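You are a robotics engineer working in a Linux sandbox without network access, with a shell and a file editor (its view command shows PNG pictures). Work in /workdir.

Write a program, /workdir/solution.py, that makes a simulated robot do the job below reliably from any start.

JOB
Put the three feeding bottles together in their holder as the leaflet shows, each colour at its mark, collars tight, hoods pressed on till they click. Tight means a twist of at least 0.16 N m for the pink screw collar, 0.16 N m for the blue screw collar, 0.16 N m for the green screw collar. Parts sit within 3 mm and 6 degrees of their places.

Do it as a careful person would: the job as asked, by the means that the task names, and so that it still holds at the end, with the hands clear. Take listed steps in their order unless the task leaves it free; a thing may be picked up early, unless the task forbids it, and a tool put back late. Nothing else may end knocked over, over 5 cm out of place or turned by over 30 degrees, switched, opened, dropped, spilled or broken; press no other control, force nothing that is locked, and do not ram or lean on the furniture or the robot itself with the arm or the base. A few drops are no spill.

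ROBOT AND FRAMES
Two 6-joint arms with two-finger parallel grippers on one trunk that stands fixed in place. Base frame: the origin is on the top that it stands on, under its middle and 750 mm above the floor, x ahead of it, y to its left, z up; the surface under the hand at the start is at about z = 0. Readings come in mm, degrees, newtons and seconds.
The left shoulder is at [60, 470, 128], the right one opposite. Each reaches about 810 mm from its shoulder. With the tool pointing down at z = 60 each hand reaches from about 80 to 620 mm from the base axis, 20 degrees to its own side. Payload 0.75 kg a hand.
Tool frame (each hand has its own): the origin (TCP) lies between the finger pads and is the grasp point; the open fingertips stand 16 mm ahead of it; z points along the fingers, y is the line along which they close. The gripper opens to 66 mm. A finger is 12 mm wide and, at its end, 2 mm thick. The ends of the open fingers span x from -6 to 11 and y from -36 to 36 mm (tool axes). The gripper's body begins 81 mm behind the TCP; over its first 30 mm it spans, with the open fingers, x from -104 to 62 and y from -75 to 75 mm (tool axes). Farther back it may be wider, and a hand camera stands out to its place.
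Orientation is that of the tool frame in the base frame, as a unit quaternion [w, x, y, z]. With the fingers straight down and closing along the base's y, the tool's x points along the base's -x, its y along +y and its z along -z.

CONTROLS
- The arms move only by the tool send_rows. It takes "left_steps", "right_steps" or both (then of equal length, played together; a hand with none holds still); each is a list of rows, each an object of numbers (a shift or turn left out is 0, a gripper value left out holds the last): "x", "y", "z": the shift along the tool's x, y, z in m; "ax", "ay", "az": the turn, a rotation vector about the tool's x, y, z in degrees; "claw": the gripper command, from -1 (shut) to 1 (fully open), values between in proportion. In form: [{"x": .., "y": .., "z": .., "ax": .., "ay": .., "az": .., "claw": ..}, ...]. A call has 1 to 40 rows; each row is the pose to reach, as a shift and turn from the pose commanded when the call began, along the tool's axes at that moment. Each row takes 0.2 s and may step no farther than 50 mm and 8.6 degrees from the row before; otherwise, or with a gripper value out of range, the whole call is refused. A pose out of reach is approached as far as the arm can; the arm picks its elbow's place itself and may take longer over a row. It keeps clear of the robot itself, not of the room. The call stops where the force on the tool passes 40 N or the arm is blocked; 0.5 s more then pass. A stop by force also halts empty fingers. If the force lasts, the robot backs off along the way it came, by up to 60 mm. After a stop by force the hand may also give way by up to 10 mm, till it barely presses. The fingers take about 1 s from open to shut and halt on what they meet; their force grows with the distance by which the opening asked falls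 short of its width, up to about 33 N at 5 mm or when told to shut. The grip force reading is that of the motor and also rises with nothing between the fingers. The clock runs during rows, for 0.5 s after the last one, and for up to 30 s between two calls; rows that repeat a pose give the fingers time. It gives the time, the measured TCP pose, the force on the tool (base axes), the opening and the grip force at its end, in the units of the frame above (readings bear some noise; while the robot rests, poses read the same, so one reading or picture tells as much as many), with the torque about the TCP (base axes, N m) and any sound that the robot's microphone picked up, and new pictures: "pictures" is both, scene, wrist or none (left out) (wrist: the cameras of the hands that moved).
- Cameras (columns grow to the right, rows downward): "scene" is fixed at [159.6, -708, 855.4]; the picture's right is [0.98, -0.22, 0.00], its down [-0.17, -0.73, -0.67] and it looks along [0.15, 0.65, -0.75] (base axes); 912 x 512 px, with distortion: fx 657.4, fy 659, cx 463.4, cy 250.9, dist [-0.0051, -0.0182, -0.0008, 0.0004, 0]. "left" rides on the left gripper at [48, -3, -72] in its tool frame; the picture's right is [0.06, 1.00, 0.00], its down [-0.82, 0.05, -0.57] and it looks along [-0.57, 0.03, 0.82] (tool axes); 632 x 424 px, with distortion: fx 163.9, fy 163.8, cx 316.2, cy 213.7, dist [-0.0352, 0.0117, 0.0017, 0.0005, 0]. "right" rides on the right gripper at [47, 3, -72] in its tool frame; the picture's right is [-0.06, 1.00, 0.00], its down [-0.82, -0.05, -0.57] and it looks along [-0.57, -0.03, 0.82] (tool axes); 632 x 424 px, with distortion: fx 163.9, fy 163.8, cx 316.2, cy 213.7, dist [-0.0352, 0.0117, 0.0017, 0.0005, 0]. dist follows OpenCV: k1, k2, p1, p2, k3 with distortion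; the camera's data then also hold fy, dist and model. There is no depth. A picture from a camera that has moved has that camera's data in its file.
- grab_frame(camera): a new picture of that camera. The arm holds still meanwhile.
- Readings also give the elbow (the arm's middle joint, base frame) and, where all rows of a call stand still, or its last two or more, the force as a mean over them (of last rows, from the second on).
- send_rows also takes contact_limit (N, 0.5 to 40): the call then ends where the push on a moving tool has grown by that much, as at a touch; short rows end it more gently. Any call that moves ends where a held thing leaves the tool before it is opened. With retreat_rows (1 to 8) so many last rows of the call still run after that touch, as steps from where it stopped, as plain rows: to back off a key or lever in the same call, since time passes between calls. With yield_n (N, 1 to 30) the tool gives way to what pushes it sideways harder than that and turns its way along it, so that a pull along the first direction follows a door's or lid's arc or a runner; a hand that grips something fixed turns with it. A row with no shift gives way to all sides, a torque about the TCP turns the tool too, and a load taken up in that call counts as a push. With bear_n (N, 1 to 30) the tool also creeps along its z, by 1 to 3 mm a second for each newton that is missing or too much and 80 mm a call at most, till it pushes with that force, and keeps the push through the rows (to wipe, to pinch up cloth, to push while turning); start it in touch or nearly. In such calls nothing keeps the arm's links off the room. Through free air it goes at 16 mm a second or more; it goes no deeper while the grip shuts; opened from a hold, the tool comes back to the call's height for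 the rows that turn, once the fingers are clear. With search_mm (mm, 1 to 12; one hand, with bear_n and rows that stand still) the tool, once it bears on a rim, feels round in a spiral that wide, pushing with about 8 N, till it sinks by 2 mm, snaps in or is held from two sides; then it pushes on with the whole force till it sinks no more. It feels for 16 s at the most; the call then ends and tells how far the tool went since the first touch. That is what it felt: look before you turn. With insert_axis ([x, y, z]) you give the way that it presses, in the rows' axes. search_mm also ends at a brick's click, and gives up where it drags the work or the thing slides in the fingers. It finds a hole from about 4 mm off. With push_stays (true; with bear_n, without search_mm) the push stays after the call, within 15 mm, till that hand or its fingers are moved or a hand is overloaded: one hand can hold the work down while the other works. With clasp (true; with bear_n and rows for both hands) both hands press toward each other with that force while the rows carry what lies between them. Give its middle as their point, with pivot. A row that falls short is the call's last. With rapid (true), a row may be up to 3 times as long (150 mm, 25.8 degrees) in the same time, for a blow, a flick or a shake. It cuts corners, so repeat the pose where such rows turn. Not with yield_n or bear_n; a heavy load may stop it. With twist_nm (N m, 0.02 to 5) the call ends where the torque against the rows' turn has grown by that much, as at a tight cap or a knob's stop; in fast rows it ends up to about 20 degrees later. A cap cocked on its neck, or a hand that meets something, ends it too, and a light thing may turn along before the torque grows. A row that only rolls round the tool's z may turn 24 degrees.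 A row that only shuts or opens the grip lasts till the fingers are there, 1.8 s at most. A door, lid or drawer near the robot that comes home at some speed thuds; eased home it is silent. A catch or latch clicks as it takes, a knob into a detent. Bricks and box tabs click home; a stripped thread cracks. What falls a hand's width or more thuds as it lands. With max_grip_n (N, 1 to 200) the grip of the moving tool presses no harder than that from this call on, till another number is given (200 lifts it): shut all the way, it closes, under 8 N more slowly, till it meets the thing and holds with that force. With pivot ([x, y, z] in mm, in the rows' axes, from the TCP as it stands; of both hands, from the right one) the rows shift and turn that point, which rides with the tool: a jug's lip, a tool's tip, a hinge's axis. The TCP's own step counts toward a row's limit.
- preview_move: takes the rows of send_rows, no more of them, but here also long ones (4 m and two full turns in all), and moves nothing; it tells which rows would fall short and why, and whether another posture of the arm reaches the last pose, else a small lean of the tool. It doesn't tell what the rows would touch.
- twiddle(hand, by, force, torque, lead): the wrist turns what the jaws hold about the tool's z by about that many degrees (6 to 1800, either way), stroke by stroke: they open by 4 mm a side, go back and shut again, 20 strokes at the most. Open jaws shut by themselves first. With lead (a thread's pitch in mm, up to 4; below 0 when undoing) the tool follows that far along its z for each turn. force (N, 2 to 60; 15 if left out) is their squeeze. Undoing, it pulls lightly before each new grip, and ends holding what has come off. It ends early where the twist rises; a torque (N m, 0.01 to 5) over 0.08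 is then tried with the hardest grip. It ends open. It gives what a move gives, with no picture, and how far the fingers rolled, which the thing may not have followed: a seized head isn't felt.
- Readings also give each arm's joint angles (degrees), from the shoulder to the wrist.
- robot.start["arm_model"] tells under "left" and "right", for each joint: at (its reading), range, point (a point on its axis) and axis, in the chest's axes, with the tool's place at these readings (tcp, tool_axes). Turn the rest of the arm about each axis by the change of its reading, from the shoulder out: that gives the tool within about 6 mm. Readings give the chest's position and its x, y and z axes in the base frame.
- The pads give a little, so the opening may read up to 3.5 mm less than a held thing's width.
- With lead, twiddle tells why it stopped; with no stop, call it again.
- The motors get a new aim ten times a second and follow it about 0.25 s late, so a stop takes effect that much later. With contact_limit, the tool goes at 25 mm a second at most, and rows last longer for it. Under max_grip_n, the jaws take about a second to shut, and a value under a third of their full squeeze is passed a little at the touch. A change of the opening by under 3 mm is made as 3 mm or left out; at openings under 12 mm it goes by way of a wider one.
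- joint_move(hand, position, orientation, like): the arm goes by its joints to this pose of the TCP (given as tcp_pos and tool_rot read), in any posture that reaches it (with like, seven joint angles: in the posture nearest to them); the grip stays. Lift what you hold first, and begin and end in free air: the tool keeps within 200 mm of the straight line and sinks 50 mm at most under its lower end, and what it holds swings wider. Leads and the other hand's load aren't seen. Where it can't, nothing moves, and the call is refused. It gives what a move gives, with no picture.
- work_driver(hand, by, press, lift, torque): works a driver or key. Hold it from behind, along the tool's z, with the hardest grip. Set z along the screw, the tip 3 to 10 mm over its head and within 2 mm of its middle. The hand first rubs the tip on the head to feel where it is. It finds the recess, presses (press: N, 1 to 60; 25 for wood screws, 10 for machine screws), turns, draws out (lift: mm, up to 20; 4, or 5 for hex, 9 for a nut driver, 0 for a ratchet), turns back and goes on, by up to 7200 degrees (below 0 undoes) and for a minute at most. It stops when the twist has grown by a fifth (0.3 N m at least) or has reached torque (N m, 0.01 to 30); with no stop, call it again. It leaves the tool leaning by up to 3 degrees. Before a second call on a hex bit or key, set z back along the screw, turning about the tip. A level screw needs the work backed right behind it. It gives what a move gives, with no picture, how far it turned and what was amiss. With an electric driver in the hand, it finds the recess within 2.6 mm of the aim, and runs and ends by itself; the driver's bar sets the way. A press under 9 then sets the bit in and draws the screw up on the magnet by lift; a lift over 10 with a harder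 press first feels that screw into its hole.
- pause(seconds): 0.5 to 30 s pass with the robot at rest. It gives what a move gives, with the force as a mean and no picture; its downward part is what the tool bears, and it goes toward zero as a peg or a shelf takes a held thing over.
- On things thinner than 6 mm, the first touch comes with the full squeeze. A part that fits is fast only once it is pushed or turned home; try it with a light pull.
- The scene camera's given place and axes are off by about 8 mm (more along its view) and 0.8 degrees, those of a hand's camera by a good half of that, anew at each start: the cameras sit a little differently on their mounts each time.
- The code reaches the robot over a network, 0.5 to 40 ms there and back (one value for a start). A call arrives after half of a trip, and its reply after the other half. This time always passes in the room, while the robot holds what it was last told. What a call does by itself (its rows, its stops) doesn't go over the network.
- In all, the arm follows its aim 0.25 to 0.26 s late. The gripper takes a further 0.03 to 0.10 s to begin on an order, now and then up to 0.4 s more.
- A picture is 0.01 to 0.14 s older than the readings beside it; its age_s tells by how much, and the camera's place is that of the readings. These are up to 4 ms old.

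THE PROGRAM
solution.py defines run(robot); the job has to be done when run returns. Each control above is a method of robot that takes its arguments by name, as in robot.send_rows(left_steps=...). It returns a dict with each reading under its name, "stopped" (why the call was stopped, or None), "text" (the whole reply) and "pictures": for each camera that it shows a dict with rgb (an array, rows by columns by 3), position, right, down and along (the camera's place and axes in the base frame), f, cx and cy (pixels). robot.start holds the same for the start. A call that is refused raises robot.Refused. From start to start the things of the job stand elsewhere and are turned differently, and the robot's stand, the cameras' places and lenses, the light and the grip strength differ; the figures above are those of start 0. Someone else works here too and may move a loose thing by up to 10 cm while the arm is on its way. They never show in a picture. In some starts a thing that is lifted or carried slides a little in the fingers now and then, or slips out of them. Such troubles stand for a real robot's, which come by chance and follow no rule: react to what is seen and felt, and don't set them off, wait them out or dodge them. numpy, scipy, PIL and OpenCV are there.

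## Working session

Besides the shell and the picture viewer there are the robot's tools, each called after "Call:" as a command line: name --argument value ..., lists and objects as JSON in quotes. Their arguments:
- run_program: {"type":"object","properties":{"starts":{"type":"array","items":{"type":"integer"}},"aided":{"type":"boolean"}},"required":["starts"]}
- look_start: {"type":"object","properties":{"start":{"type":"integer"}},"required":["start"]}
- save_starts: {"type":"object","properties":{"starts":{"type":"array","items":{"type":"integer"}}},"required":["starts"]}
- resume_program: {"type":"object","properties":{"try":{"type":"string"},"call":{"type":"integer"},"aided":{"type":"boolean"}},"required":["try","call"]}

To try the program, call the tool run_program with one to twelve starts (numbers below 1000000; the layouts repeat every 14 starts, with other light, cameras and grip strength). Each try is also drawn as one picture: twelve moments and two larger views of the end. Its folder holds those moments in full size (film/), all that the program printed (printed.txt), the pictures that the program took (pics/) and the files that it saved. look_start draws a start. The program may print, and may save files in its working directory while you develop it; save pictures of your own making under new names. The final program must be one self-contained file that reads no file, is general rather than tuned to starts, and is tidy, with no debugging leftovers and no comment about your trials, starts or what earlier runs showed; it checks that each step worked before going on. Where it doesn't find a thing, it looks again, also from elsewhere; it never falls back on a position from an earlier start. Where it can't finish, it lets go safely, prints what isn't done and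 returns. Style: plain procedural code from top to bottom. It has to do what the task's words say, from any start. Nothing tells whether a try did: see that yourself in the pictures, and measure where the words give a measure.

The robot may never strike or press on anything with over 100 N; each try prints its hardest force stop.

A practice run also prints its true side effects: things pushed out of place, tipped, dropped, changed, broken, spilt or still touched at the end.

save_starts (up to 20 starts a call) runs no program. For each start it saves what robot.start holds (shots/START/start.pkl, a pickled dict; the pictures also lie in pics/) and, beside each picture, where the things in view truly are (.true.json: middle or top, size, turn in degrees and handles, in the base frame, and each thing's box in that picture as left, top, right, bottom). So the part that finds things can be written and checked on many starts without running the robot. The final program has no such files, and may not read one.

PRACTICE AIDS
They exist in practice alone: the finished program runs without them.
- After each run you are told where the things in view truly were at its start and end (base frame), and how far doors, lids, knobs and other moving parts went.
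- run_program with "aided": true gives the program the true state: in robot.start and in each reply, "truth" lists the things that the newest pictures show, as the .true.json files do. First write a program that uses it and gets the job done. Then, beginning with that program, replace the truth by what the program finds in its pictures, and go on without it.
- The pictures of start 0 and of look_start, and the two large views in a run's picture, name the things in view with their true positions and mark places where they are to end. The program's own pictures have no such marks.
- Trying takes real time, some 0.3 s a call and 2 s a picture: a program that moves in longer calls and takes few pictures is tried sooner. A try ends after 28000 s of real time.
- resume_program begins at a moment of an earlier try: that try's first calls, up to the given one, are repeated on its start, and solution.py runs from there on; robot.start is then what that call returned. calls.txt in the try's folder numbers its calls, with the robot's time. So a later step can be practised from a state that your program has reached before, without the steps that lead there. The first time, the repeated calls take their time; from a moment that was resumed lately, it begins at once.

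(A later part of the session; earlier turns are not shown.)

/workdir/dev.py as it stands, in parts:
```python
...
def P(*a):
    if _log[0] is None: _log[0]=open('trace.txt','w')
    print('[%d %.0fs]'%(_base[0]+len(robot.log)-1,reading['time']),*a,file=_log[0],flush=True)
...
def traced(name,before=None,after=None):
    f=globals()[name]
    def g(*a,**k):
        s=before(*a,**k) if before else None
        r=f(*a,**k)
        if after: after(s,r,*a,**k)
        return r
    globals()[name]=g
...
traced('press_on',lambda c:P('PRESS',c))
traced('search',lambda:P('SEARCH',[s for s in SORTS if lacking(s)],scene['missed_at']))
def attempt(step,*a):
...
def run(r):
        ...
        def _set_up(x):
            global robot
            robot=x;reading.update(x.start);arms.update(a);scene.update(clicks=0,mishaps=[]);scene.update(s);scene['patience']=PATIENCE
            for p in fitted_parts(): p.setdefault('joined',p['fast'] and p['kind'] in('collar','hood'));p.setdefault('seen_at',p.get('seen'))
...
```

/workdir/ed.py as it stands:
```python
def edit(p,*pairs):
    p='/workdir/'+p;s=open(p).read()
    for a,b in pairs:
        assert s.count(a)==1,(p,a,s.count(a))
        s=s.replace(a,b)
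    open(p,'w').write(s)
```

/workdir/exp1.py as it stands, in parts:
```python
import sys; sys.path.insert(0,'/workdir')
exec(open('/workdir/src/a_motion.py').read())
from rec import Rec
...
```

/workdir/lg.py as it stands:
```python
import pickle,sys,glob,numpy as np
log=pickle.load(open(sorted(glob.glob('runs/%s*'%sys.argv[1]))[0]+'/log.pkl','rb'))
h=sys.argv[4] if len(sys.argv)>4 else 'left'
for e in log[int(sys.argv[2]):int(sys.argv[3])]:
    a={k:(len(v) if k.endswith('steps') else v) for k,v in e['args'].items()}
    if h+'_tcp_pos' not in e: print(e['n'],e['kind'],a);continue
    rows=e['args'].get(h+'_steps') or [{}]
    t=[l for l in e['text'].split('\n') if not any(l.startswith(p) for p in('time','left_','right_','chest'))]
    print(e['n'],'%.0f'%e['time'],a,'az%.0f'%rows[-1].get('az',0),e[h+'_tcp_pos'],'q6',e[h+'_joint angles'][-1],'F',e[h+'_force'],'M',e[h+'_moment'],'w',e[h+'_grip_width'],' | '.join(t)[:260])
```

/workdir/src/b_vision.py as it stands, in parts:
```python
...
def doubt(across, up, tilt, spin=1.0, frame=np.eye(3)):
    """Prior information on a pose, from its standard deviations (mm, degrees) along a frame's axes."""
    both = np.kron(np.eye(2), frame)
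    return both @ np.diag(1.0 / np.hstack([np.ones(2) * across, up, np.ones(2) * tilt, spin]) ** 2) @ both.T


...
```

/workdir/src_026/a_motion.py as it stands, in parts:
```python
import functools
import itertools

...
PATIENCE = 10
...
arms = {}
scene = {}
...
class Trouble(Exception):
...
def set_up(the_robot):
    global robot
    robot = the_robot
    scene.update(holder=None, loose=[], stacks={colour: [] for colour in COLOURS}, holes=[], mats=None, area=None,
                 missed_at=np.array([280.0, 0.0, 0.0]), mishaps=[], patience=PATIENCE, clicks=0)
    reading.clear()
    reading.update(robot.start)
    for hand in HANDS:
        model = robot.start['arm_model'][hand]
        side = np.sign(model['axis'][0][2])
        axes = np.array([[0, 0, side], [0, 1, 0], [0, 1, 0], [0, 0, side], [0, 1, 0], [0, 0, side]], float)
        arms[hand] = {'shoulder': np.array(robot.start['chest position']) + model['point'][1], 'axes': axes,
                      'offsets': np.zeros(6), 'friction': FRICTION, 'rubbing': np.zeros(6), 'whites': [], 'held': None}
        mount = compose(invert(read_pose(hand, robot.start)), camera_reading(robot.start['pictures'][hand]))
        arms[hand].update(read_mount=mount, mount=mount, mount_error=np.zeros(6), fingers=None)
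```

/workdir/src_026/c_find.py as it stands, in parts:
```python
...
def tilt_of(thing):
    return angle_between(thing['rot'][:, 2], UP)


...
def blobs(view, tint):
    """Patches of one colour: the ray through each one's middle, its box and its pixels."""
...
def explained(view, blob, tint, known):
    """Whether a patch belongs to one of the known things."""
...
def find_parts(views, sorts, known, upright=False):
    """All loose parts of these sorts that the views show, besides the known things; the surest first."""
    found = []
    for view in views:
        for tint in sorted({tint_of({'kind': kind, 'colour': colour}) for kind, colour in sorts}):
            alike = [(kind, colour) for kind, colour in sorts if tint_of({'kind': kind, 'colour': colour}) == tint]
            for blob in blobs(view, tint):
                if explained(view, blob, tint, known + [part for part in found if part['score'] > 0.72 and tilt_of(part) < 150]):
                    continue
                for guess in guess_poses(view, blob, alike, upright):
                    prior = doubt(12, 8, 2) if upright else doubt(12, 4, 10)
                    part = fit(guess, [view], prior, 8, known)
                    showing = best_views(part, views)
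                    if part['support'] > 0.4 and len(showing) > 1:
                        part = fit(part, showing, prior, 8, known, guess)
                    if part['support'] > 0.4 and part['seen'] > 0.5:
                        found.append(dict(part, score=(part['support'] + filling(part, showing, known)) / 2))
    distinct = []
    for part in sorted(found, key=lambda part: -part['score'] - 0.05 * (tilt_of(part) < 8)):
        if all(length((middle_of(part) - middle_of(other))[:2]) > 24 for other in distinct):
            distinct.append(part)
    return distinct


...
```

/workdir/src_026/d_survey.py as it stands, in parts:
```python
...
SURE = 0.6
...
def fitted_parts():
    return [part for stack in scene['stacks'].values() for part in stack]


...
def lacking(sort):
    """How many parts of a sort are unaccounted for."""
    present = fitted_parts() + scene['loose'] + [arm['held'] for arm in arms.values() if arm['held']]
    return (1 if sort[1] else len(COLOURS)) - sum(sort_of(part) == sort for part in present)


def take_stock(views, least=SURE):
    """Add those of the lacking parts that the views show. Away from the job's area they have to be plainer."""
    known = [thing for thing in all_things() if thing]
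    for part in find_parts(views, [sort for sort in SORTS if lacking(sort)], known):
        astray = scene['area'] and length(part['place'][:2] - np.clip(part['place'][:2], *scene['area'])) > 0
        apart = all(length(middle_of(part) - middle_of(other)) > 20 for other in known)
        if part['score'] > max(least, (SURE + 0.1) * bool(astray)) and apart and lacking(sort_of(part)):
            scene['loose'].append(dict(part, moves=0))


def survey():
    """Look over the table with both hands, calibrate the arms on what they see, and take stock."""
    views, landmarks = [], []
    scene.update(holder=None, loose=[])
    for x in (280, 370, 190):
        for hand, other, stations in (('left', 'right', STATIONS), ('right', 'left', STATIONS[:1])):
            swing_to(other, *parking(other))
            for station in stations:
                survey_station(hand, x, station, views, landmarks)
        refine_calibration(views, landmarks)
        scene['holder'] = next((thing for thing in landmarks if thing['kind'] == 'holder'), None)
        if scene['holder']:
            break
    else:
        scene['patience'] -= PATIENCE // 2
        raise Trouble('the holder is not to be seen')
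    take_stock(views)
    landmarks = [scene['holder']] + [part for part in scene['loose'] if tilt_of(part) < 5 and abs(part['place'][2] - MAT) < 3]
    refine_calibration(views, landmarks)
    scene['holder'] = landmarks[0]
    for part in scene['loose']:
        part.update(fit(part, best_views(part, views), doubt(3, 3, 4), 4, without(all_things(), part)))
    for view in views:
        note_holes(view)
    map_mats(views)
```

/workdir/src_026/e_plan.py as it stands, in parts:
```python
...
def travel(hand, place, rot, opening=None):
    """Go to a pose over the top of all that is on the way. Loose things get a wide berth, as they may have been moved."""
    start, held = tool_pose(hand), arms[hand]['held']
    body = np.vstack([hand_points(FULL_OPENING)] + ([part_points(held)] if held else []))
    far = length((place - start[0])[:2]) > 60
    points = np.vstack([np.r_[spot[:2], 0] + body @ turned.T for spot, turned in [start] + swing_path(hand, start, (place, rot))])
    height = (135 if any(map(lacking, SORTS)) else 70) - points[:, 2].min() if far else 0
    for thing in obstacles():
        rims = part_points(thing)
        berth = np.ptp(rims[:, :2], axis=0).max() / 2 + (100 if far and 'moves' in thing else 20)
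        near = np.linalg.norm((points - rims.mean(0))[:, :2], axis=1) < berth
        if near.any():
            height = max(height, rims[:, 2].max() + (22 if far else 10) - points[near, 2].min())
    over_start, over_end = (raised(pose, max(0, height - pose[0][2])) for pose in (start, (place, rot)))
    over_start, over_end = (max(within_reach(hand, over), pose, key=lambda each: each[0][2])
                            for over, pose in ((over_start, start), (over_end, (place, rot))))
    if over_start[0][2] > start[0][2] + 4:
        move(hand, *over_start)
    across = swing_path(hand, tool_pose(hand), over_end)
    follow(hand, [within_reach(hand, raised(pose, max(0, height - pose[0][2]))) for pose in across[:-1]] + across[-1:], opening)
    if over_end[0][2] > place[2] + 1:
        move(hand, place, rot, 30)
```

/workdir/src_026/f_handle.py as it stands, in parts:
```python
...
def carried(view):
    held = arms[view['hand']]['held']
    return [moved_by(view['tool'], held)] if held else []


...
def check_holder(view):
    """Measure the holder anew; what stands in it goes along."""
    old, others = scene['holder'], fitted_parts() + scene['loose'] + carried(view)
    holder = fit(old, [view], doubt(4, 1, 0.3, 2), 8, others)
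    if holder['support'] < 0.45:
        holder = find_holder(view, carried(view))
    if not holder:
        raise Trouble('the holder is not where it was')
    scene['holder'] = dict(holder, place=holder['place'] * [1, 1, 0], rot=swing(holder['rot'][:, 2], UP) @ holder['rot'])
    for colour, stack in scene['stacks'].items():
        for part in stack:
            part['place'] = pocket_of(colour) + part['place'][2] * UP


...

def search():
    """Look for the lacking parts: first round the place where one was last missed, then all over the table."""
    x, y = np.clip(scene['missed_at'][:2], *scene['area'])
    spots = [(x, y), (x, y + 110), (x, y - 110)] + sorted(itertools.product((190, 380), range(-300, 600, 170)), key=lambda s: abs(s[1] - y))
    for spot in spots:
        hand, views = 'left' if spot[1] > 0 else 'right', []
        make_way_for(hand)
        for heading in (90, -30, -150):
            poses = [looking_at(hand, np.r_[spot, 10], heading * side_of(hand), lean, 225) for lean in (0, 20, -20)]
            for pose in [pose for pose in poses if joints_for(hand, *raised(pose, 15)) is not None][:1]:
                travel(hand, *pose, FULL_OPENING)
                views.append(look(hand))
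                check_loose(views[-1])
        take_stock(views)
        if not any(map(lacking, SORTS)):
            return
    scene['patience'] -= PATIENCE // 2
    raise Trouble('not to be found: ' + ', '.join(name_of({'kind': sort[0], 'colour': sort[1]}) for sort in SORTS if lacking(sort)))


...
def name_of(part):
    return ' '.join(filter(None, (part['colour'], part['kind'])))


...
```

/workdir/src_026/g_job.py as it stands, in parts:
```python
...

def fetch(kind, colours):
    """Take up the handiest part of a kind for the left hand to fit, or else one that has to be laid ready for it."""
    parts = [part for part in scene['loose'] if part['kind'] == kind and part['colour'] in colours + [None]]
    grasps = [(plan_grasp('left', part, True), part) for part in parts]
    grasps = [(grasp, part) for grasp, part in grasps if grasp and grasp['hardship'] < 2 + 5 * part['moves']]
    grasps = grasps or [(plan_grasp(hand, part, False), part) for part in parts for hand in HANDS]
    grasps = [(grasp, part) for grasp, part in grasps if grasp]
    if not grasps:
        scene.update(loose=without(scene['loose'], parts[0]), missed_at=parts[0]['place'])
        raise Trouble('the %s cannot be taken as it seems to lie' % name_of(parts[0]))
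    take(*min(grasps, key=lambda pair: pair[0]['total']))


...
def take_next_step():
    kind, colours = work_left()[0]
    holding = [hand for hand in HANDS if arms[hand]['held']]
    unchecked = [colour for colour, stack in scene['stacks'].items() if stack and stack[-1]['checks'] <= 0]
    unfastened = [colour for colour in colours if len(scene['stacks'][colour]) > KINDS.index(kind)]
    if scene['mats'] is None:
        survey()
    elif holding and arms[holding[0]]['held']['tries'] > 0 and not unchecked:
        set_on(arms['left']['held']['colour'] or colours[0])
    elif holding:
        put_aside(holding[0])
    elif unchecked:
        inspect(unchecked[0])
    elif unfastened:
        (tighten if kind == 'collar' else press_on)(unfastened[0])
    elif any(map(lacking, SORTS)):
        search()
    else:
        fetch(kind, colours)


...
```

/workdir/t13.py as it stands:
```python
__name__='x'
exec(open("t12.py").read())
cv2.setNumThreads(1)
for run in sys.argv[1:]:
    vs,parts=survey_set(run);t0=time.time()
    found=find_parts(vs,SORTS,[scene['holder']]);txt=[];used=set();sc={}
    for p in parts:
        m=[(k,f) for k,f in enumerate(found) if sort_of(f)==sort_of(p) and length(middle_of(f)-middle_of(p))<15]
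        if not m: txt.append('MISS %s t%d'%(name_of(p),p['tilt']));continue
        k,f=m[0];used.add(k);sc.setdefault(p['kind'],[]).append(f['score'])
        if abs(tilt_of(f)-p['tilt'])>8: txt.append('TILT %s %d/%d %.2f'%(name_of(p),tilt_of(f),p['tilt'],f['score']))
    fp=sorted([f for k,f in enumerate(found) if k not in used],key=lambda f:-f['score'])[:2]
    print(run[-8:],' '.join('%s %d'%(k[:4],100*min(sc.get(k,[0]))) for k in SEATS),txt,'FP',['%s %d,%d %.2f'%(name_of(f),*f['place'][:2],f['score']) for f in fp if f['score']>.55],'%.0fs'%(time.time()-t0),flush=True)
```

View /workdir/view/a.png

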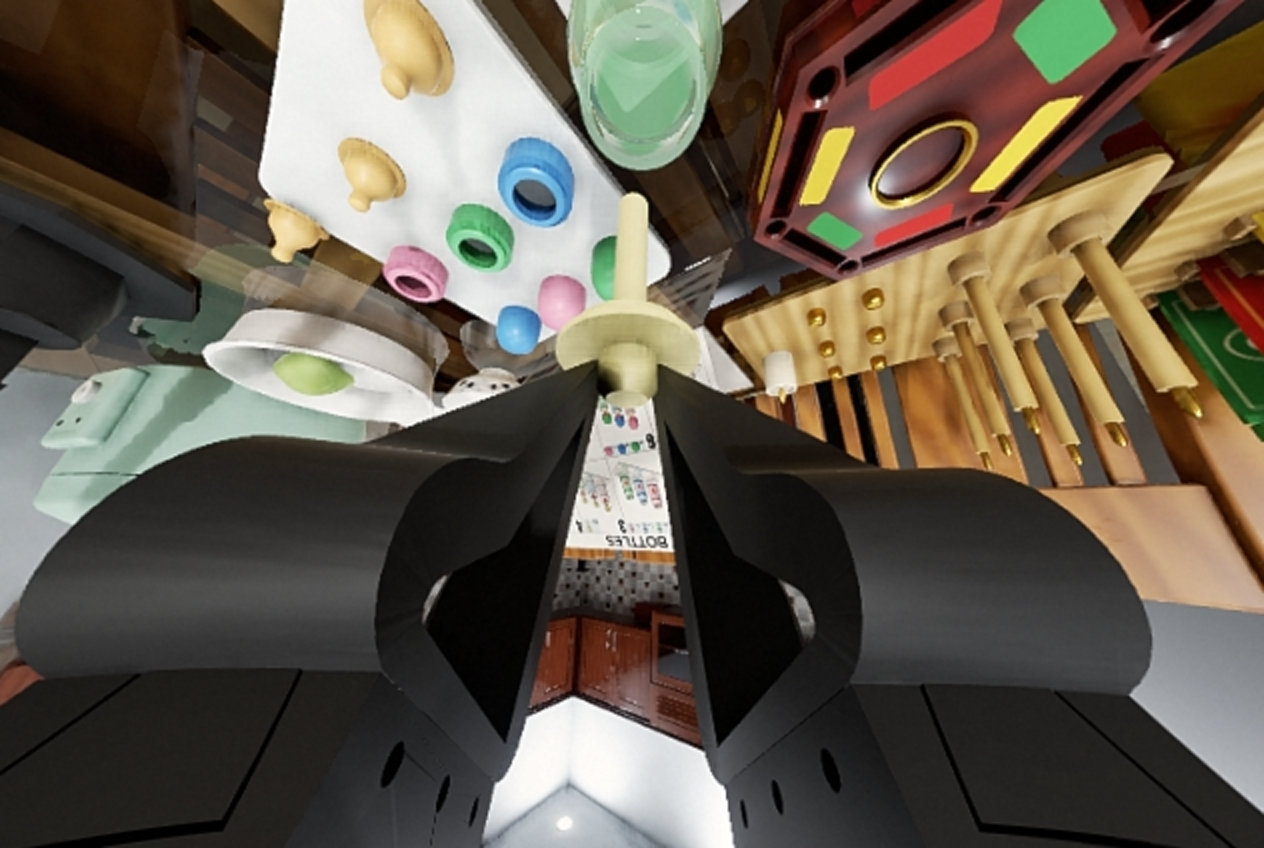

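```bash
cd /workdir && python3 - <<'E'
from ed import edit
edit('src/f_handle.py',
('''    """Measure the holder anew; what stands in it goes along."""
    old, others = scene['holder'], fitted_parts() + scene['loose'] + carried(view)
    holder = fit(old, [view], doubt(4, 1, 0.3, 2), 8, others)
    if holder['support'] < 0.45:
''','''    """Measure the holder anew, if enough of it is in view; what stands in it goes along."""
    old, others = scene['holder'], fitted_parts() + scene['loose'] + carried(view)
    holder = fit(old, [view], doubt(4, 1, 0.3, 2), 8, others)
    if holder['seen'] < 0.12:
        return
    if holder['support'] < 0.45:
'''),
('''        take_stock(views)
        if not any(map(lacking, SORTS)):
            return
    scene['patience'] -= PATIENCE // 2
    raise Trouble('not to be found: ' + ', '.join(name_of({'kind': sort[0], 'colour': sort[1]}) for sort in SORTS if lacking(sort)))
''','''        take_stock(views, SURE - 0.07 * bool(scene['not_found']))
        if not set(missing_sorts()) - set(put_off):
            scene['not_found'] = missing_sorts()
            return
    scene.update(not_found=missing_sorts(), patience=scene['patience'] - PATIENCE // 2)
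    raise Trouble('not to be found: ' + ', '.join(name_of({'kind': kind, 'colour': colour}) for kind, colour in missing_sorts()))
'''),
('''def search():
    """Look for the lacking parts: first round the place where one was last missed, then all over the table."""
''','''def search(put_off):
    """Look round the place where a part was last missed, then all over the table, till only the sorts that are put off still lack."""
'''))
edit('src/d_survey.py',
('''def take_stock(views, least=SURE):''','''def missing_sorts():
    return [sort for sort in SORTS if lacking(sort)]


def take_stock(views, least=SURE):'''),
("find_parts(views, [sort for sort in SORTS if lacking(sort)], known)","find_parts(views, missing_sorts(), known)"))
edit('src/e_plan.py',("(135 if any(map(lacking, SORTS)) else 70)","(135 if missing_sorts() else 70)"))
edit('src/a_motion.py',("missed_at=np.array([280.0, 0.0, 0.0]), mishaps=[], patience","missed_at=np.array([280.0, 0.0, 0.0]), not_found=[], mishaps=[], patience"))
edit('src/g_job.py',
('''def fetch(kind, colours):
    """Take up the handiest part of a kind for the left hand to fit, or else one that has to be laid ready for it."""
    parts = [part for part in scene['loose'] if part['kind'] == kind and part['colour'] in colours + [None]]
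''','''def fetch(parts):
    """Take up the handiest of these parts for the left hand to fit, or else one that has to be laid ready for it."""
'''),
('''    if scene['mats'] is None:
        survey()
''','''    wanted = [part for part in scene['loose'] if part['kind'] == kind and part['colour'] in colours + [None]]
    # A part that a search has failed to find may come into sight once others are out of the way.
    put_off = [sort for sort in scene['not_found'] if wanted or sort[0] != kind]
    if scene['mats'] is None:
        survey()
'''),
('''    elif any(map(lacking, SORTS)):
        search()
    else:
        fetch(kind, colours)
''','''    elif set(missing_sorts()) - set(put_off):
        search(put_off)
    else:
        fetch(wanted)
'''))
edit('dev.py',("traced('search',lambda:P(","traced('search',lambda o:P("),("scene.update(clicks=0,mishaps=[])","scene.update(clicks=0,mishaps=[],not_found=[])"))
E
SRC=/workdir/src_026 python3 t13.py 026_start206; grep -E "hood" runs/026_start206/trace.txt | cut -c1-170 | head -20
for s in 201 205 202 211 204; do echo "== $s"; grep -B7 -A3 TROUBLE runs/026_start$s/trace.txt | grep -v "ease\|settle" | cut -c1-175 | head -40; done
```

```text
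start206 bott 79 tube 84 teat 87 coll 79 hood 74 ['TILT green hood 95/0 0.75'] FP ['teat 467,363 0.57'] 25s
[39 97s]    found pink hood [405.8 -92.8  29.2] t0.2 s0.87/1.00 0.91 TRUE [405, -95, 29] t0 y-90
[39 97s]    found green hood [405.4 -18.1  29. ] t0.5 s0.88/1.00 0.90 TRUE [405, -20, 29] t0 y-90
[39 97s]    found blue hood [ 406.2 -167.4   29.4] t1.2 s0.87/1.00 0.89 TRUE [405, -170, 29] t0 y-90
[563 938s] TAKE right blue hood [ 406.2 -167.4   29.4] t1.2 s0.89/1.00 a6 h0.7 tries0 TRUE [404, -170, 29] t0 y-90
[567 947s]    look [-0.5  0.8 -0.   0.7  1.3 -0. ] blue hood [ 405.7 -166.7   29.4] t0.5 s0.88/1.00 ERR [1.7 3.3 0.4] t0/0
[589 978s]    look [-0.6 -0.2  0.7 -0.  -0.  -0. ] blue hood [218.1 -31.1  28.7] t0.2 s0.87/1.00 ERR [-0.9  0.9 -0.3] t0/0
[589 978s] TAKE left blue hood [218.1 -31.1  28.7] t0.2 s0.87/1.00 a0 h0.4 tries2 TRUE [219, -32, 29] t0 y-60
[594 990s]    look [ 2.2 -0.3  0.9 -0.2  0.8  0. ] blue hood [220.2 -31.4  29.7] t0.8 s0.84/1.00 ERR [1.2 0.6 0.7] t1/0
[620 1027s]    seated blue hood 2 [-0.5 -0.1  0.5 -1.7  4.1  0. ] s0.79/1.00 TRUE [267, 171, 153] t0 y-97
[620 1027s]    seated blue hood 2 [ 0.   0.   0.  -0.4  0.1  0. ] s0.75/1.00 TRUE [267, 171, 153] t0 y-97
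[632 1048s]    seated blue hood 2 [-0.1 -0.2  0.7  2.8  2.8  0. ] s0.77/1.00 TRUE [267, 171, 152] t0 y-97
[632 1048s]    seated blue hood 2 [-0.2 -0.1  0.5 -0.1  0.8  0. ] s0.74/1.00 TRUE [267, 171, 152] t0 y-97
[632 1048s] TAKE right pink hood [405.8 -92.8  29.2] t0.2 s0.87/1.00 a0 h0.8 tries0 TRUE [404, -95, 29] t0 y-90
[636 1057s]    look [-0.9  1.2  0.  -0.1 -0.7  0. ] pink hood [405.  -91.6  29.2] t0.7 s0.82/1.00 ERR [1.  3.4 0.2] t1/0
[655 1082s]    look [ 0.4 -0.2  1.   0.1 -0.4  0. ] pink hood [229.  -32.3  29.3] t0.5 s0.80/1.00 ERR [-0.   0.7  0.3] t0/0
[655 1082s] TAKE left pink hood [229.  -32.3  29.3] t0.5 s0.80/1.00 a0 h0.5 tries2 TRUE [229, -33, 29] t0 y-77
[660 1094s]    look [ 1.  -0.3  0.3 -0.2  1.4  0. ] pink hood [230.  -32.6  29.5] t1.0 s0.84/1.00 ERR [1.  0.4 0.5] t1/0
[684 1128s]    seated pink hood 2 [-0.   0.4  0.8 -1.6  1.5  0. ] s0.77/1.00 TRUE [267, 89, 153] t0 y-105
[684 1128s]    seated pink hood 2 [ 0.   0.   0.2 -0.5  0.1  0. ] s0.74/1.00 TRUE [267, 89, 153] t0 y-105
[698 1152s]    seated pink hood 2 [ 0.3  0.2  1.3 -1.6  3.8  0. ] s0.72/1.00 TRUE [267, 89, 152] t0 y-105
== 201
[395 680s]    holder [-1.1 -0.8  0.  -0.  -0.   0.7] s0.68/0.19
[395 680s]    seated green collar 2 [ 2.7 -1.   5.3  3.9  8.9  0. ] s0.83/0.85 TRUE [285, 107, 131] t11 y-164
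[395 680s] STRAIGHTEN green collar [281.9 111.3 133.4] t9.7 s0.83/0.85 TRUE [285, 107, 131] t11 y-164
[402 691s]    grip 49.6 17.5
[408 699s] TROUBLE the green collar does not sit in its place
[414 707s]    seated green collar 2 [ 0.6  0.9  3.  -1.1 -0.9  0. ] s0.82/0.82 TRUE [283, 109, 128] t0 y-166
[414 707s]    seated green collar 2 [-0.1  0.1  0.3 -0.3 -0.2  0. ] s0.83/0.82 TRUE [283, 109, 128] t0 y-166
[414 707s] TIGHTEN green
== 205
[211 390s]    holder [0.7 0.3 0.  0.  0.  0.1] s0.86/0.51
[211 390s]    seated tube 1 [ 1.3  0.3  0.3 -0.1  0.2  0. ] s0.68/1.00 
[220 402s]    seated teat 2 [ 1.9  0.6  2.5 -0.4 -0.1  0. ] s0.78/1.00 TRUE [263, 249, 145] t0 y5
[220 402s] TAKE right teat [ 229.4 -167.    27.4] t0.3 s0.88/1.00 a0 h0.4 tries0 TRUE [232, -170, 28] t0 y-90
[224 408s]    found teat [ 285.9 -154.6   27.8] t0.3 s0.88/0.63 0.91 TRUE [288, -158, 28] t0 y-84
[224 408s] TROUBLE the teat is not where it was
[227 412s] TAKE right teat [ 248.3 -103.    27. ] t0.6 s0.88/1.00 a0 h0.4 tries0 TRUE [251, -106, 28] t0 y-169
[230 416s]    look [ 0.7  0.5  1.   0.1 -0.1  0. ] teat [ 249.  -102.6   28. ] t0.4 s0.88/1.00 ERR [-2.   3.4  0. ] t0/0
--
[251 444s]    look [-1.1 -0.   1.1 -0.4 -0.2  0. ] teat [218.6 -31.9  27.6] t0.6 s0.85/1.00 ERR [-3.4  3.1 -0.4] t1/0
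[251 444s] TAKE left teat [218.6 -31.9  27.6] t0.6 s0.85/1.00 a0 h0.4 tries2 TRUE [222, -35, 28] t0 y-173
[256 453s]    look [ 0.5 -0.8  0.6  0.5  0.4 -0. ] teat [219.1 -32.7  28.2] t0.3 s0.85/1.00 ERR [-2.9  2.3  0.2] t0/0
[262 463s]    grip 33.4 12.6
[263 464s]    grip 32.5 5.7
[264 466s] TROUBLE the fingers have missed the teat
[267 469s] TAKE left teat [219.1 -32.7  28.2] t0.3 s0.85/1.00 a0 h0.6 tries2 TRUE [223, -35, 28] t0 y175
[270 474s]    look [-0.1  0.3 -0.2 -0.4 -0.4  0. ] teat [219.  -32.3  28. ] t0.5 s0.87/1.00 ERR [-4.   2.7  0. ] t0/0
--
[543 904s]    holder [-0.7 -0.6  0.   0.   0.  -0.2] s0.82/0.41
[543 904s]    seated pink collar 2 [ 2.7  0.2  6.  -1.4  8.9  0. ] s0.81/0.84 TRUE [263, 248, 131] t10 y61
[543 904s] STRAIGHTEN pink collar [260.4 250.7 134. ] t9.1 s0.81/0.84 TRUE [263, 248, 131] t10 y61
[548 912s]    grip 49.6 17.0
[554 921s] TROUBLE the pink collar does not sit in its place
[560 929s]    seated pink collar 2 [-1.7  1.   3.2  0.7  0.4  0. ] s0.77/0.83 TRUE [259, 248, 128] t0 y60
[560 929s]    seated pink collar 2 [ 0.1 -0.   0.1  0.3  0.2  0. ] s0.77/0.84 TRUE [259, 248, 128] t0 y60
[560 929s] TIGHTEN pink
== 202
[215 393s]    seated teat 2 [ 2.9  6.8 11.4  5.  -0.5  1.2] s0.15/0.91 TRUE [266, 261, 149] t27 y67
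[215 393s]    seated teat 2 [-0.9 -5.9  2.8 -3.7 -0.2 -0.9] s0.14/0.84 TRUE [266, 261, 149] t27 y67
[215 393s]    seated teat 2 [-5.   3.   4.1  3.3 -0.2  0.7] s0.11/0.88 TRUE [266, 261, 149] t27 y67
[215 393s]    seated teat 2 [-7.7  3.9  9.5  7.2  3.5  1.7] s0.04/0.83 TRUE [266, 261, 149] t27 y67
[215 393s]    seated teat 2 [ 0.7 -1.  -0.2 -0.7 -0.5 -0.1] s0.00/0.80 TRUE [266, 261, 149] t27 y67
[215 393s]    seated teat 2 [  1.9   9.3 -13.1   4.8   3.7   0.2] s0.11/0.67 TRUE [266, 261, 149] t27 y67
[215 393s]    seated teat 2 [ 2.8 -0.9 -5.7  0.6 28.7  3.5] s0.12/0.80 TRUE [266, 261, 149] t27 y67
[215 393s] TROUBLE the teat does not sit in its place
[217 398s] TAKE left teat [267.1 261.  153. ] t21.9 s0.77/1.00 a12 h0.6 tries2 TRUE [266, 261, 149] t27 y67
[219 402s]    look [ 0.4  1.  -2.1 -4.2 -1.1 -0.9] teat [267.5 262.  150.9] t25.7 s0.87/1.00 ERR [1.5 1.  1.9] t26/27
--
[376 641s]    grip 49.7 32.2
[377 643s]      bear 18 [276.3 164.1 131.3] [-0.3, 0.7, 2.4] Mz -0.05 q6 156 stopped in row 7 (left hand): the torque grew by the amount  
[378 645s]      bear 2 [276.4 163.9 131.3] [-0.7, 0.2, 7.5] Mz -0.04 q6 156  
[383 653s]    seated blue collar 2 [-0.1 -0.9  3.8  0.3 -0.7  0. ] s0.73/0.81 TRUE [274, 166, 124] t0 y55
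[383 653s]    seated blue collar 2 [-0.  -0.   0.1  0.1 -0.2  0. ] s0.74/0.82 TRUE [274, 166, 124] t0 y55
[383 653s] TAKE right green collar [ 303.  -113.6   21.6] t0.1 s0.83/1.00 a0 h0.4 tries0 TRUE [299, -116, 21] t0 y-98
[387 659s]    found green collar [247.5 -75.1  21.2] t1.6 s0.80/0.96 0.82 TRUE [242, -77, 21] t0 y-99
[387 659s] TROUBLE the green collar is not where it was
[390 663s] TAKE left green collar [247.5 -75.1  21.2] t1.6 s0.80/0.96 a12 h0.8 tries2 TRUE [242, -77, 21] t0 y-99
[394 670s]    look [-0.9 -1.8  0.3 -2.6 -0.5  0. ] green collar [246.6 -77.   21.5] t1.0 s0.73/1.00 ERR [4.6 0.  0.5] t1/0
== 211
[214 391s]    look [-0.4 -1.   1.1  0.  -0.   0. ] teat [ 215.8 -106.6   28.2] t0.3 s0.87/1.00 ERR [-3.2  1.4  0.2] t0/0
[227 408s]    grip 33.8 2.9
[228 409s]    grip 33.6 2.8
[229 410s] TROUBLE the fingers have missed the teat
[232 413s] TAKE right teat [ 215.8 -106.6   28.2] t0.3 s0.87/1.00 a0 h0.4 tries0 TRUE [220, -107, 28] t0 y-78
[236 422s]    look [ 1.1  3.1 -0.4  0.1 -0.3  0. ] teat [ 216.9 -103.5   27.8] t0.1 s0.87/1.00 ERR [-3.1  3.5 -0.2] t0/0
== 204
[205 378s]    seated tube 1 [ 1.5 -1.2  0.3  0.1  0.   0. ] s0.78/0.86 
[215 392s]    seated teat 2 [-0.6 -0.1  3.7  2.2  0.7  0. ] s0.78/1.00 TRUE [261, 253, 145] t0 y-3
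[215 392s] TAKE left teat [178.3 -28.5  25.1] t16.3 s0.74/1.00 a12 h0.5 tries2 TRUE [177, -29, 24] t17 y138
[218 397s]    found teat [171.7  29.5  26.3] t2.3 s0.83/0.59 0.90 TRUE [170, 34, 20] t0 y155
[218 397s] TROUBLE the teat is not where it was
[221 401s] TAKE left teat [171.7  29.5  26.3] t2.3 s0.83/0.59 a0 h0.4 tries2 TRUE [164, 67, 20] t0 y160
[223 403s]    found teat [165.3  66.8  24.2] t0.3 s0.82/1.00 0.87 TRUE [164, 67, 20] t0 y160
[223 403s] TROUBLE the teat is not where it was
[226 408s] TAKE left teat [165.3  66.8  24.2] t0.3 s0.82/1.00 a0 h0.5 tries2 TRUE [164, 67, 20] t0 y160
[229 413s]    look [-1.3  1.1  2.4  0.3 -0.  -0. ] teat [164.   67.9  26.6] t0.3 s0.74/1.00 ERR [0.  0.9 6.6] t0/0
--
[510 873s]      bear 2 [263.9 246.6 132.3] [-0.3, -0.1, 7.5] Mz 0.0 q6 144  
[516 882s]    seated pink collar 2 [ 0.2 -0.4  3.3  0.6 -0.4  0. ] s0.77/0.78 TRUE [262, 253, 124] t0 y-123
[516 882s]    seated pink collar 2 [-0.  -0.   0.1  0.3 -0.1  0. ] s0.77/0.78 TRUE [262, 253, 124] t0 y-123
[516 882s] TAKE left green hood [405.  -18.4  28.9] t0.7 s0.87/1.00 a12 h1.8 tries2 TRUE [405, -20, 29] t0 y-90
[519 887s]    look [ 0.6 -1.   0.4  0.3  0.7 -0. ] green hood [405.6 -19.4  29.4] t0.0 s0.88/1.00 ERR [0.6 0.6 0.4] t0/0
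[525 895s] TROUBLE the way to the green hood is blocked
[528 898s] TAKE right blue hood [ 405.7 -168.    29.1] t0.8 s0.88/1.00 a6 h0.7 tries0 TRUE [405, -170, 29] t0 y-90
[533 910s]    look [ 0.1  0.1  0.4  0.6  1.2 -0. ] blue hood [ 405.7 -167.9   29.5] t0.8 s0.88/1.00 ERR [0.7 2.1 0.5] t1/0
```

```bash
cd /workdir && python3 - <<'E'
from ed import edit
edit('src/c_find.py',
('''            for blob in blobs(view, tint):
                if explained(view, blob, tint, known + [part for part in found if part['score'] > 0.72 and tilt_of(part) < 150]):
''','''            for blob in blobs(view, tint):
                settled = [part for part in found if part['score'] > 0.72 and (tilt_of(part) < 8 or not part['colour'] and tilt_of(part) < 150)]
                if explained(view, blob, tint, known + settled):
'''))
E
python3 t13.py 026_start206 & 
awk -F'[][ ]' '$2>=211 && $2<=246' runs/026_start211/trace.txt | cut -c1-170; echo; awk -F'[][ ]' '$2>=251 && $2<=282' runs/026_start205/trace.txt | cut -c1-170; echo;  awk -F'[][ ]' '$2>=516 && $2<=526' runs/026_start204/trace.txt | cut -c1-170; python3 lg.py 026_start211 214 229 right | cut -c1-230; wait
```

```text
[211 386s]    seated teat 2 [ 0.8 -0.1  1.6 -0.8  0.1  0. ] s0.83/1.00 TRUE [231, 260, 145] t0 y-79
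[211 386s] TAKE left teat [ 216.2 -105.6   27.2] t0.3 s0.88/1.00 a12 h1.8 tries2 TRUE [219, -108, 28] t0 y-87
[214 391s]    look [-0.4 -1.   1.1  0.  -0.   0. ] teat [ 215.8 -106.6   28.2] t0.3 s0.87/1.00 ERR [-3.2  1.4  0.2] t0/0
[218 396s]    settle 4 [ 0.   0.4 -0.8] [0.3 0.1 0.1]
[219 399s]    ease 1 True [ 0.2  0.9 -2.8] [0.0, -2.4, 1.4] 
[223 403s]    settle 4 [-0.6 -1.   2.2] [-0.2 -0.1 -0. ]
[224 405s]    ease 1 True [-1.   0.8  3.7] [0.2, -2.4, 2.1] 
[227 408s]    grip 33.8 2.9
[228 409s]    grip 33.6 2.8
[229 410s] TROUBLE the fingers have missed the teat
[232 413s] TAKE right teat [ 215.8 -106.6   28.2] t0.3 s0.87/1.00 a0 h0.4 tries0 TRUE [220, -107, 28] t0 y-78
[236 422s]    look [ 1.1  3.1 -0.4  0.1 -0.3  0. ] teat [ 216.9 -103.5   27.8] t0.1 s0.87/1.00 ERR [-3.1  3.5 -0.2] t0/0
[238 426s]    ease 1 True [-0.5 -1.5 -0.9] [1.0, 1.3, 2.7] 
[241 430s]    ease 1 True [ 0.   0.1 -0.2] [0.5, 1.3, 2.0] 
[242 432s]    grip 24.9 3.3
[244 434s]    held [-0.7 -0.2 -0.2  0.   0.1  0. ] s0.77/0.72 ERR [-3.3  3.6 -1.6] t0/0 w24.9
[244 434s] ASIDE right

[251 444s]    look [-1.1 -0.   1.1 -0.4 -0.2  0. ] teat [218.6 -31.9  27.6] t0.6 s0.85/1.00 ERR [-3.4  3.1 -0.4] t1/0
[251 444s] TAKE left teat [218.6 -31.9  27.6] t0.6 s0.85/1.00 a0 h0.4 tries2 TRUE [222, -35, 28] t0 y-173
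[256 453s]    look [ 0.5 -0.8  0.6  0.5  0.4 -0. ] teat [219.1 -32.7  28.2] t0.3 s0.85/1.00 ERR [-2.9  2.3  0.2] t0/0
[259 458s]    ease 1 True [-1.8  0.4  0.2] [0.0, -1.2, 1.4] 
[261 461s]    ease 1 True [-0.4  0.4 -2.5] [-1.0, 1.3, 1.1] 
[262 463s]    grip 33.4 12.6
[263 464s]    grip 32.5 5.7
[264 466s] TROUBLE the fingers have missed the teat
[267 469s] TAKE left teat [219.1 -32.7  28.2] t0.3 s0.85/1.00 a0 h0.6 tries2 TRUE [223, -35, 28] t0 y175
[270 474s]    look [-0.1  0.3 -0.2 -0.4 -0.4  0. ] teat [219.  -32.3  28. ] t0.5 s0.87/1.00 ERR [-4.   2.7  0. ] t0/0
[272 478s]    ease 1 True [-0.7 -0.8 -0.5] [0.0, -0.3, 1.4] 
[276 483s]    settle 4 [1.3 0.3 1.3] [ 0.1 -0.2  0.4]
[277 485s]    ease 1 True [-0.7  1.4  0.3] [0.6, -1.4, 1.1] 
[278 487s]    grip 26.6 2.3
[280 489s]    held [-0.6  0.7 -1.8 -0.1  0.3  0. ] s0.72/0.70 ERR [-4.2  2.8 -0.2] t0/1 w25.1
[280 489s] SET blue

[516 882s]    seated pink collar 2 [ 0.2 -0.4  3.3  0.6 -0.4  0. ] s0.77/0.78 TRUE [262, 253, 124] t0 y-123
[516 882s]    seated pink collar 2 [-0.  -0.   0.1  0.3 -0.1  0. ] s0.77/0.78 TRUE [262, 253, 124] t0 y-123
[516 882s] TAKE left green hood [405.  -18.4  28.9] t0.7 s0.87/1.00 a12 h1.8 tries2 TRUE [405, -20, 29] t0 y-90
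[519 887s]    look [ 0.6 -1.   0.4  0.3  0.7 -0. ] green hood [405.6 -19.4  29.4] t0.0 s0.88/1.00 ERR [0.6 0.6 0.4] t0/0
[523 892s]    settle 4 [-0.4  0.4 -2.3] [0.3 0.2 0.2]
[525 895s]    ease 2 False [-2.4  2.5 22.3] [3.6, -4.9, -0.6] STOP
[525 895s] TROUBLE the way to the green hood is blocked
214 grab_frame {'camera': 'left'}
215 393 {'left_steps': 3} az0 [265.9, -279.4, 239.9] q6 13.9 F [0.2, -0.1, 0.2] M [0.01, 0.02, -0.03] w 65.9 left joints allow a turn about the tool's z of: [170.0, -170.0]
216 394 {'left_steps': 3} az0 [265.9, -279.4, 239.9] q6 13.9 F [0.4, -0.4, -0.2] M [0.01, 0.0, 0.01] w 65.9 left joints allow a turn about the tool's z of: [170.0, -170.0]
217 395 {'left_steps': 3} az0 [265.9, -279.4, 239.9] q6 13.9 F [-0.3, -0.3, 0.1] M [0.02, 0.0, -0.02] w 65.9 left joints allow a turn about the tool's z of: [170.0, -170.0]
218 396 {'left_steps': 3} az0 [265.9, -279.4, 239.9] q6 13.9 F [0.2, -0.2, 0.6] M [0.0, 0.0, -0.02] w 65.9 left joints allow a turn about the tool's z of: [170.0, -170.0]
219 399 {'left_steps': 10, 'contact_limit': 9} az0 [265.9, -279.4, 239.9] q6 13.9 F [-0.1, -0.6, 0.4] M [0.02, 0.0, 0.04] w 65.9 left joints allow a turn about the tool's z of: [170.0, -170.0]
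220 400 {'left_steps': 3} az0 [265.9, -279.4, 239.9] q6 13.9 F [0.5, -0.1, -0.3] M [-0.02, 0.02, -0.01] w 65.9 left joints allow a turn about the tool's z of: [170.0, -170.0]
221 401 {'left_steps': 3} az0 [265.9, -279.4, 239.9] q6 13.9 F [-0.4, 0.5, 0.9] M [0.01, -0.02, 0.0] w 65.9 left joints allow a turn about the tool's z of: [170.0, -170.0]
222 402 {'left_steps': 3} az0 [265.9, -279.4, 239.9] q6 13.9 F [0.3, -0.3, -0.6] M [0.0, 0.01, -0.01] w 65.9 left joints allow a turn about the tool's z of: [170.0, -170.0]
223 403 {'left_steps': 3} az0 [265.9, -279.4, 239.9] q6 13.9 F [0.2, -0.1, 1.0] M [0.0, -0.03, -0.01] w 65.9 left joints allow a turn about the tool's z of: [170.0, -170.0]
224 405 {'left_steps': 5, 'contact_limit': 9} az0 [265.9, -279.4, 239.9] q6 13.9 F [-0.1, 0.9, 0.1] M [0.01, 0.04, 0.01] w 65.9 left joints allow a turn about the tool's z of: [170.0, -170.0]
225 406 {'left_steps': 3} az0 [265.9, -279.4, 239.9] q6 13.9 F [-0.5, 0.1, -0.5] M [0.0, -0.01, -0.01] w 65.9 left joints allow a turn about the tool's z of: [170.0, -170.0]
226 407 {'left_steps': 3} az0 [265.9, -279.4, 239.9] q6 13.9 F [-0.2, 0.3, 0.1] M [-0.03, -0.03, 0.0] w 65.9 left joints allow a turn about the tool's z of: [170.0, -170.0]
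227 408 {'left_steps': 1, 'max_grip_n': 4} az0 [265.9, -279.4, 239.9] q6 13.9 F [-0.4, -0.6, 0.4] M [0.0, 0.0, 0.02] w 65.9 left joints allow a turn about the tool's z of: [170.0, -170.0]
228 409 {'left_steps': 1, 'max_grip_n': 4} az0 [265.9, -279.4, 239.9] q6 13.9 F [0.3, -0.1, 0.6] M [0.04, -0.01, -0.02] w 65.9 left joints allow a turn about the tool's z of: [170.0, -170.0]
start206 bott 79 tube 83 teat 87 coll 79 hood 88 [] FP ['teat 467,362 0.56'] 26s
```

Call:
run_program --starts '[207,209]' --aided true

```text
start 207: the program ran to its end; ended at 1281 s after 792 calls; force stops 0; side effects: none; picture: runs/027_start207/film.png
truly, at the start (base frame, mm): bottle holder middle [239.0, 192.0, 17.0], turned -90.0 degrees; pink feeding bottle middle [338.0, 448.0, 64.0], turned -77.0 degrees; air vent tube middle [207.0, 464.0, 19.0], turned 166.0 degrees; rubber teat middle [232.0, -17.0, 28.0], turned 14.0 degrees; blue feeding bottle middle [370.0, 370.0, 64.0], turned -90.0 degrees; air vent tube middle [248.0, 488.0, 45.0], turned -151.0 degrees; rubber teat middle [187.0, -106.0, 28.0], turned -85.0 degrees; green feeding bottle middle [370.0, 520.0, 64.0], turned -90.0 degrees; air vent tube middle [156.0, 350.0, 13.0], turned 59.0 degrees; rubber teat middle [224.0, -169.0, 28.0], turned 167.0 degrees; pink screw collar middle [306.0, -191.0, 21.0], turned 82.0 degrees; pink teat hood middle [383.0, -125.0, 29.0], turned -94.0 degrees; blue screw collar middle [298.0, -44.0, 21.0], turned -94.0 degrees; blue teat hood middle [378.0, -200.0, 29.0], turned -94.0 degrees; green screw collar middle [293.0, -119.0, 21.0], turned -94.0 degrees; green teat hood middle [388.0, -50.0, 29.0], turned -94.0 degrees
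truly, at the end (base frame, mm): bottle holder middle [239.0, 191.0, 17.0], turned -90.0 degrees; pink feeding bottle middle [246.0, 273.0, 67.0], turned 143.0 degrees; blue feeding bottle middle [246.0, 191.0, 67.0], turned 176.0 degrees; green feeding bottle middle [245.0, 109.0, 67.0], turned -173.0 degrees; pink screw collar middle [246.0, 273.0, 124.0], turned -146.0 degrees; pink teat hood middle [246.0, 273.0, 152.0], turned -104.0 degrees; blue screw collar middle [246.0, 191.0, 124.0], turned 45.0 degrees; blue teat hood middle [246.0, 191.0, 152.0], turned -78.0 degrees; green screw collar middle [245.0, 109.0, 124.0], turned 69.0 degrees; green teat hood middle [245.0, 109.0, 152.0], turned 174.0 degrees; teat drying board middle [299.0, -120.0, 4.0], turned -94.0 degrees; bottle drying board middle [310.0, 445.0, 23.0], turned -90.0 degrees; lantern base middle [433.0, 159.0, 20.0], turned -94.0 degrees; chayote middle [280.0, -500.0, 34.0], turned -130.0 degrees; rice bowl middle [480.0, -340.0, 32.0], turned -90.0 degrees; white basket middle [310.0, -480.0, 28.0], turned -90.0 degrees
sim 1281 real 1563 cpu 122 calls 793 mem 195

start 209: the program ran to its end; ended at 1245 s after 791 calls; force stops 0; side effects: none; picture: runs/027_start209/film.png
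truly, at the start (base frame, mm): bottle holder middle [276.0, 178.0, 17.0], turned -90.0 degrees; pink feeding bottle middle [370.0, 445.0, 64.0], turned -90.0 degrees; air vent tube middle [289.0, 343.0, 45.0], turned 17.0 degrees; rubber teat middle [232.0, -20.0, 28.0], turned -90.0 degrees; blue feeding bottle middle [370.0, 370.0, 64.0], turned -90.0 degrees; air vent tube middle [227.0, 342.0, 45.0], turned 102.0 degrees; rubber teat middle [240.0, -111.0, 28.0], turned 106.0 degrees; green feeding bottle middle [331.0, 549.0, 64.0], turned -66.0 degrees; air vent tube middle [192.0, 435.0, 45.0], turned 103.0 degrees; rubber teat middle [215.0, -218.0, 25.0], turned 81.0 degrees; pink screw collar middle [298.0, -182.0, 21.0], turned 0.0 degrees; pink teat hood middle [405.0, -95.0, 29.0], turned -90.0 degrees; blue screw collar middle [315.0, -20.0, 21.0], turned -90.0 degrees; blue teat hood middle [405.0, -170.0, 29.0], turned -90.0 degrees; green screw collar middle [315.0, -95.0, 21.0], turned -90.0 degrees; green teat hood middle [405.0, -20.0, 29.0], turned -90.0 degrees
truly, at the end (base frame, mm): bottle holder middle [276.0, 178.0, 17.0], turned -90.0 degrees; pink feeding bottle middle [283.0, 260.0, 67.0], turned -134.0 degrees; blue feeding bottle middle [283.0, 178.0, 67.0], turned -155.0 degrees; green feeding bottle middle [283.0, 96.0, 67.0], turned -174.0 degrees; pink screw collar middle [283.0, 260.0, 124.0], turned 142.0 degrees; pink teat hood middle [283.0, 260.0, 152.0], turned -98.0 degrees; blue screw collar middle [283.0, 178.0, 124.0], turned 55.0 degrees; blue teat hood middle [283.0, 178.0, 151.0], turned -51.0 degrees; green screw collar middle [283.0, 96.0, 124.0], turned 42.0 degrees; green teat hood middle [283.0, 96.0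, 152.0], turned -28.0 degrees; teat drying board middle [320.0, -95.0, 4.0], turned -90.0 degrees; lantern base middle [437.0, 190.0, 20.0], turned -91.0 degrees; bottle drying board middle [310.0, 445.0, 23.0], turned -90.0 degrees; chayote middle [280.0, -500.0, 34.0], turned -130.0 degrees; rice bowl middle [480.0, -340.0, 32.0], turned -90.0 degrees; white basket middle [310.0, -480.0, 28.0], turned -90.0 degrees
sim 1245 real 1516 cpu 120 calls 792 mem 194
```

```bash
cd /workdir && rm -rf src_027 && cp -r src src_027 && cat > build.sh <<'E'
#!/bin/sh
# ./build.sh -> final single file; ./build.sh dev -> traced dev version
cd /workdir
if [ "$1" = dev ]; then echo "exec(open('/workdir/dev.py').read())" > solution.py; else cat src/*.py > solution.py; python3 -m py_compile solution.py; fi
wc -l solution.py
E
chmod +x build.sh && python3 - <<'E'
from ed import edit
edit('src/a_motion.py',('import functools\n','''"""Put three feeding bottles together in their holder: bottles, vent tubes, teats, collars, hoods.

The hands' cameras first survey the table, which also calibrates the arms. The left hand then fits
part after part; the right hand lays within its reach what lies too far off. Each part is measured
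before it is taken, in the hand, and in its place, and what has gone wrong is looked for and redone.
Lengths are in mm, angles in degrees and forces in N; a pose is a place and a rotation matrix.
"""
import functools
'''))
E
./build.sh && (python3 -m pyflakes solution.py 2>&1 | head; awk 'length>140' solution.py | wc -l; grep -n "open(\|truth\|pickle" solution.py)
```

```text
1808 solution.py
python3.13: No module named pyflakes
4
```

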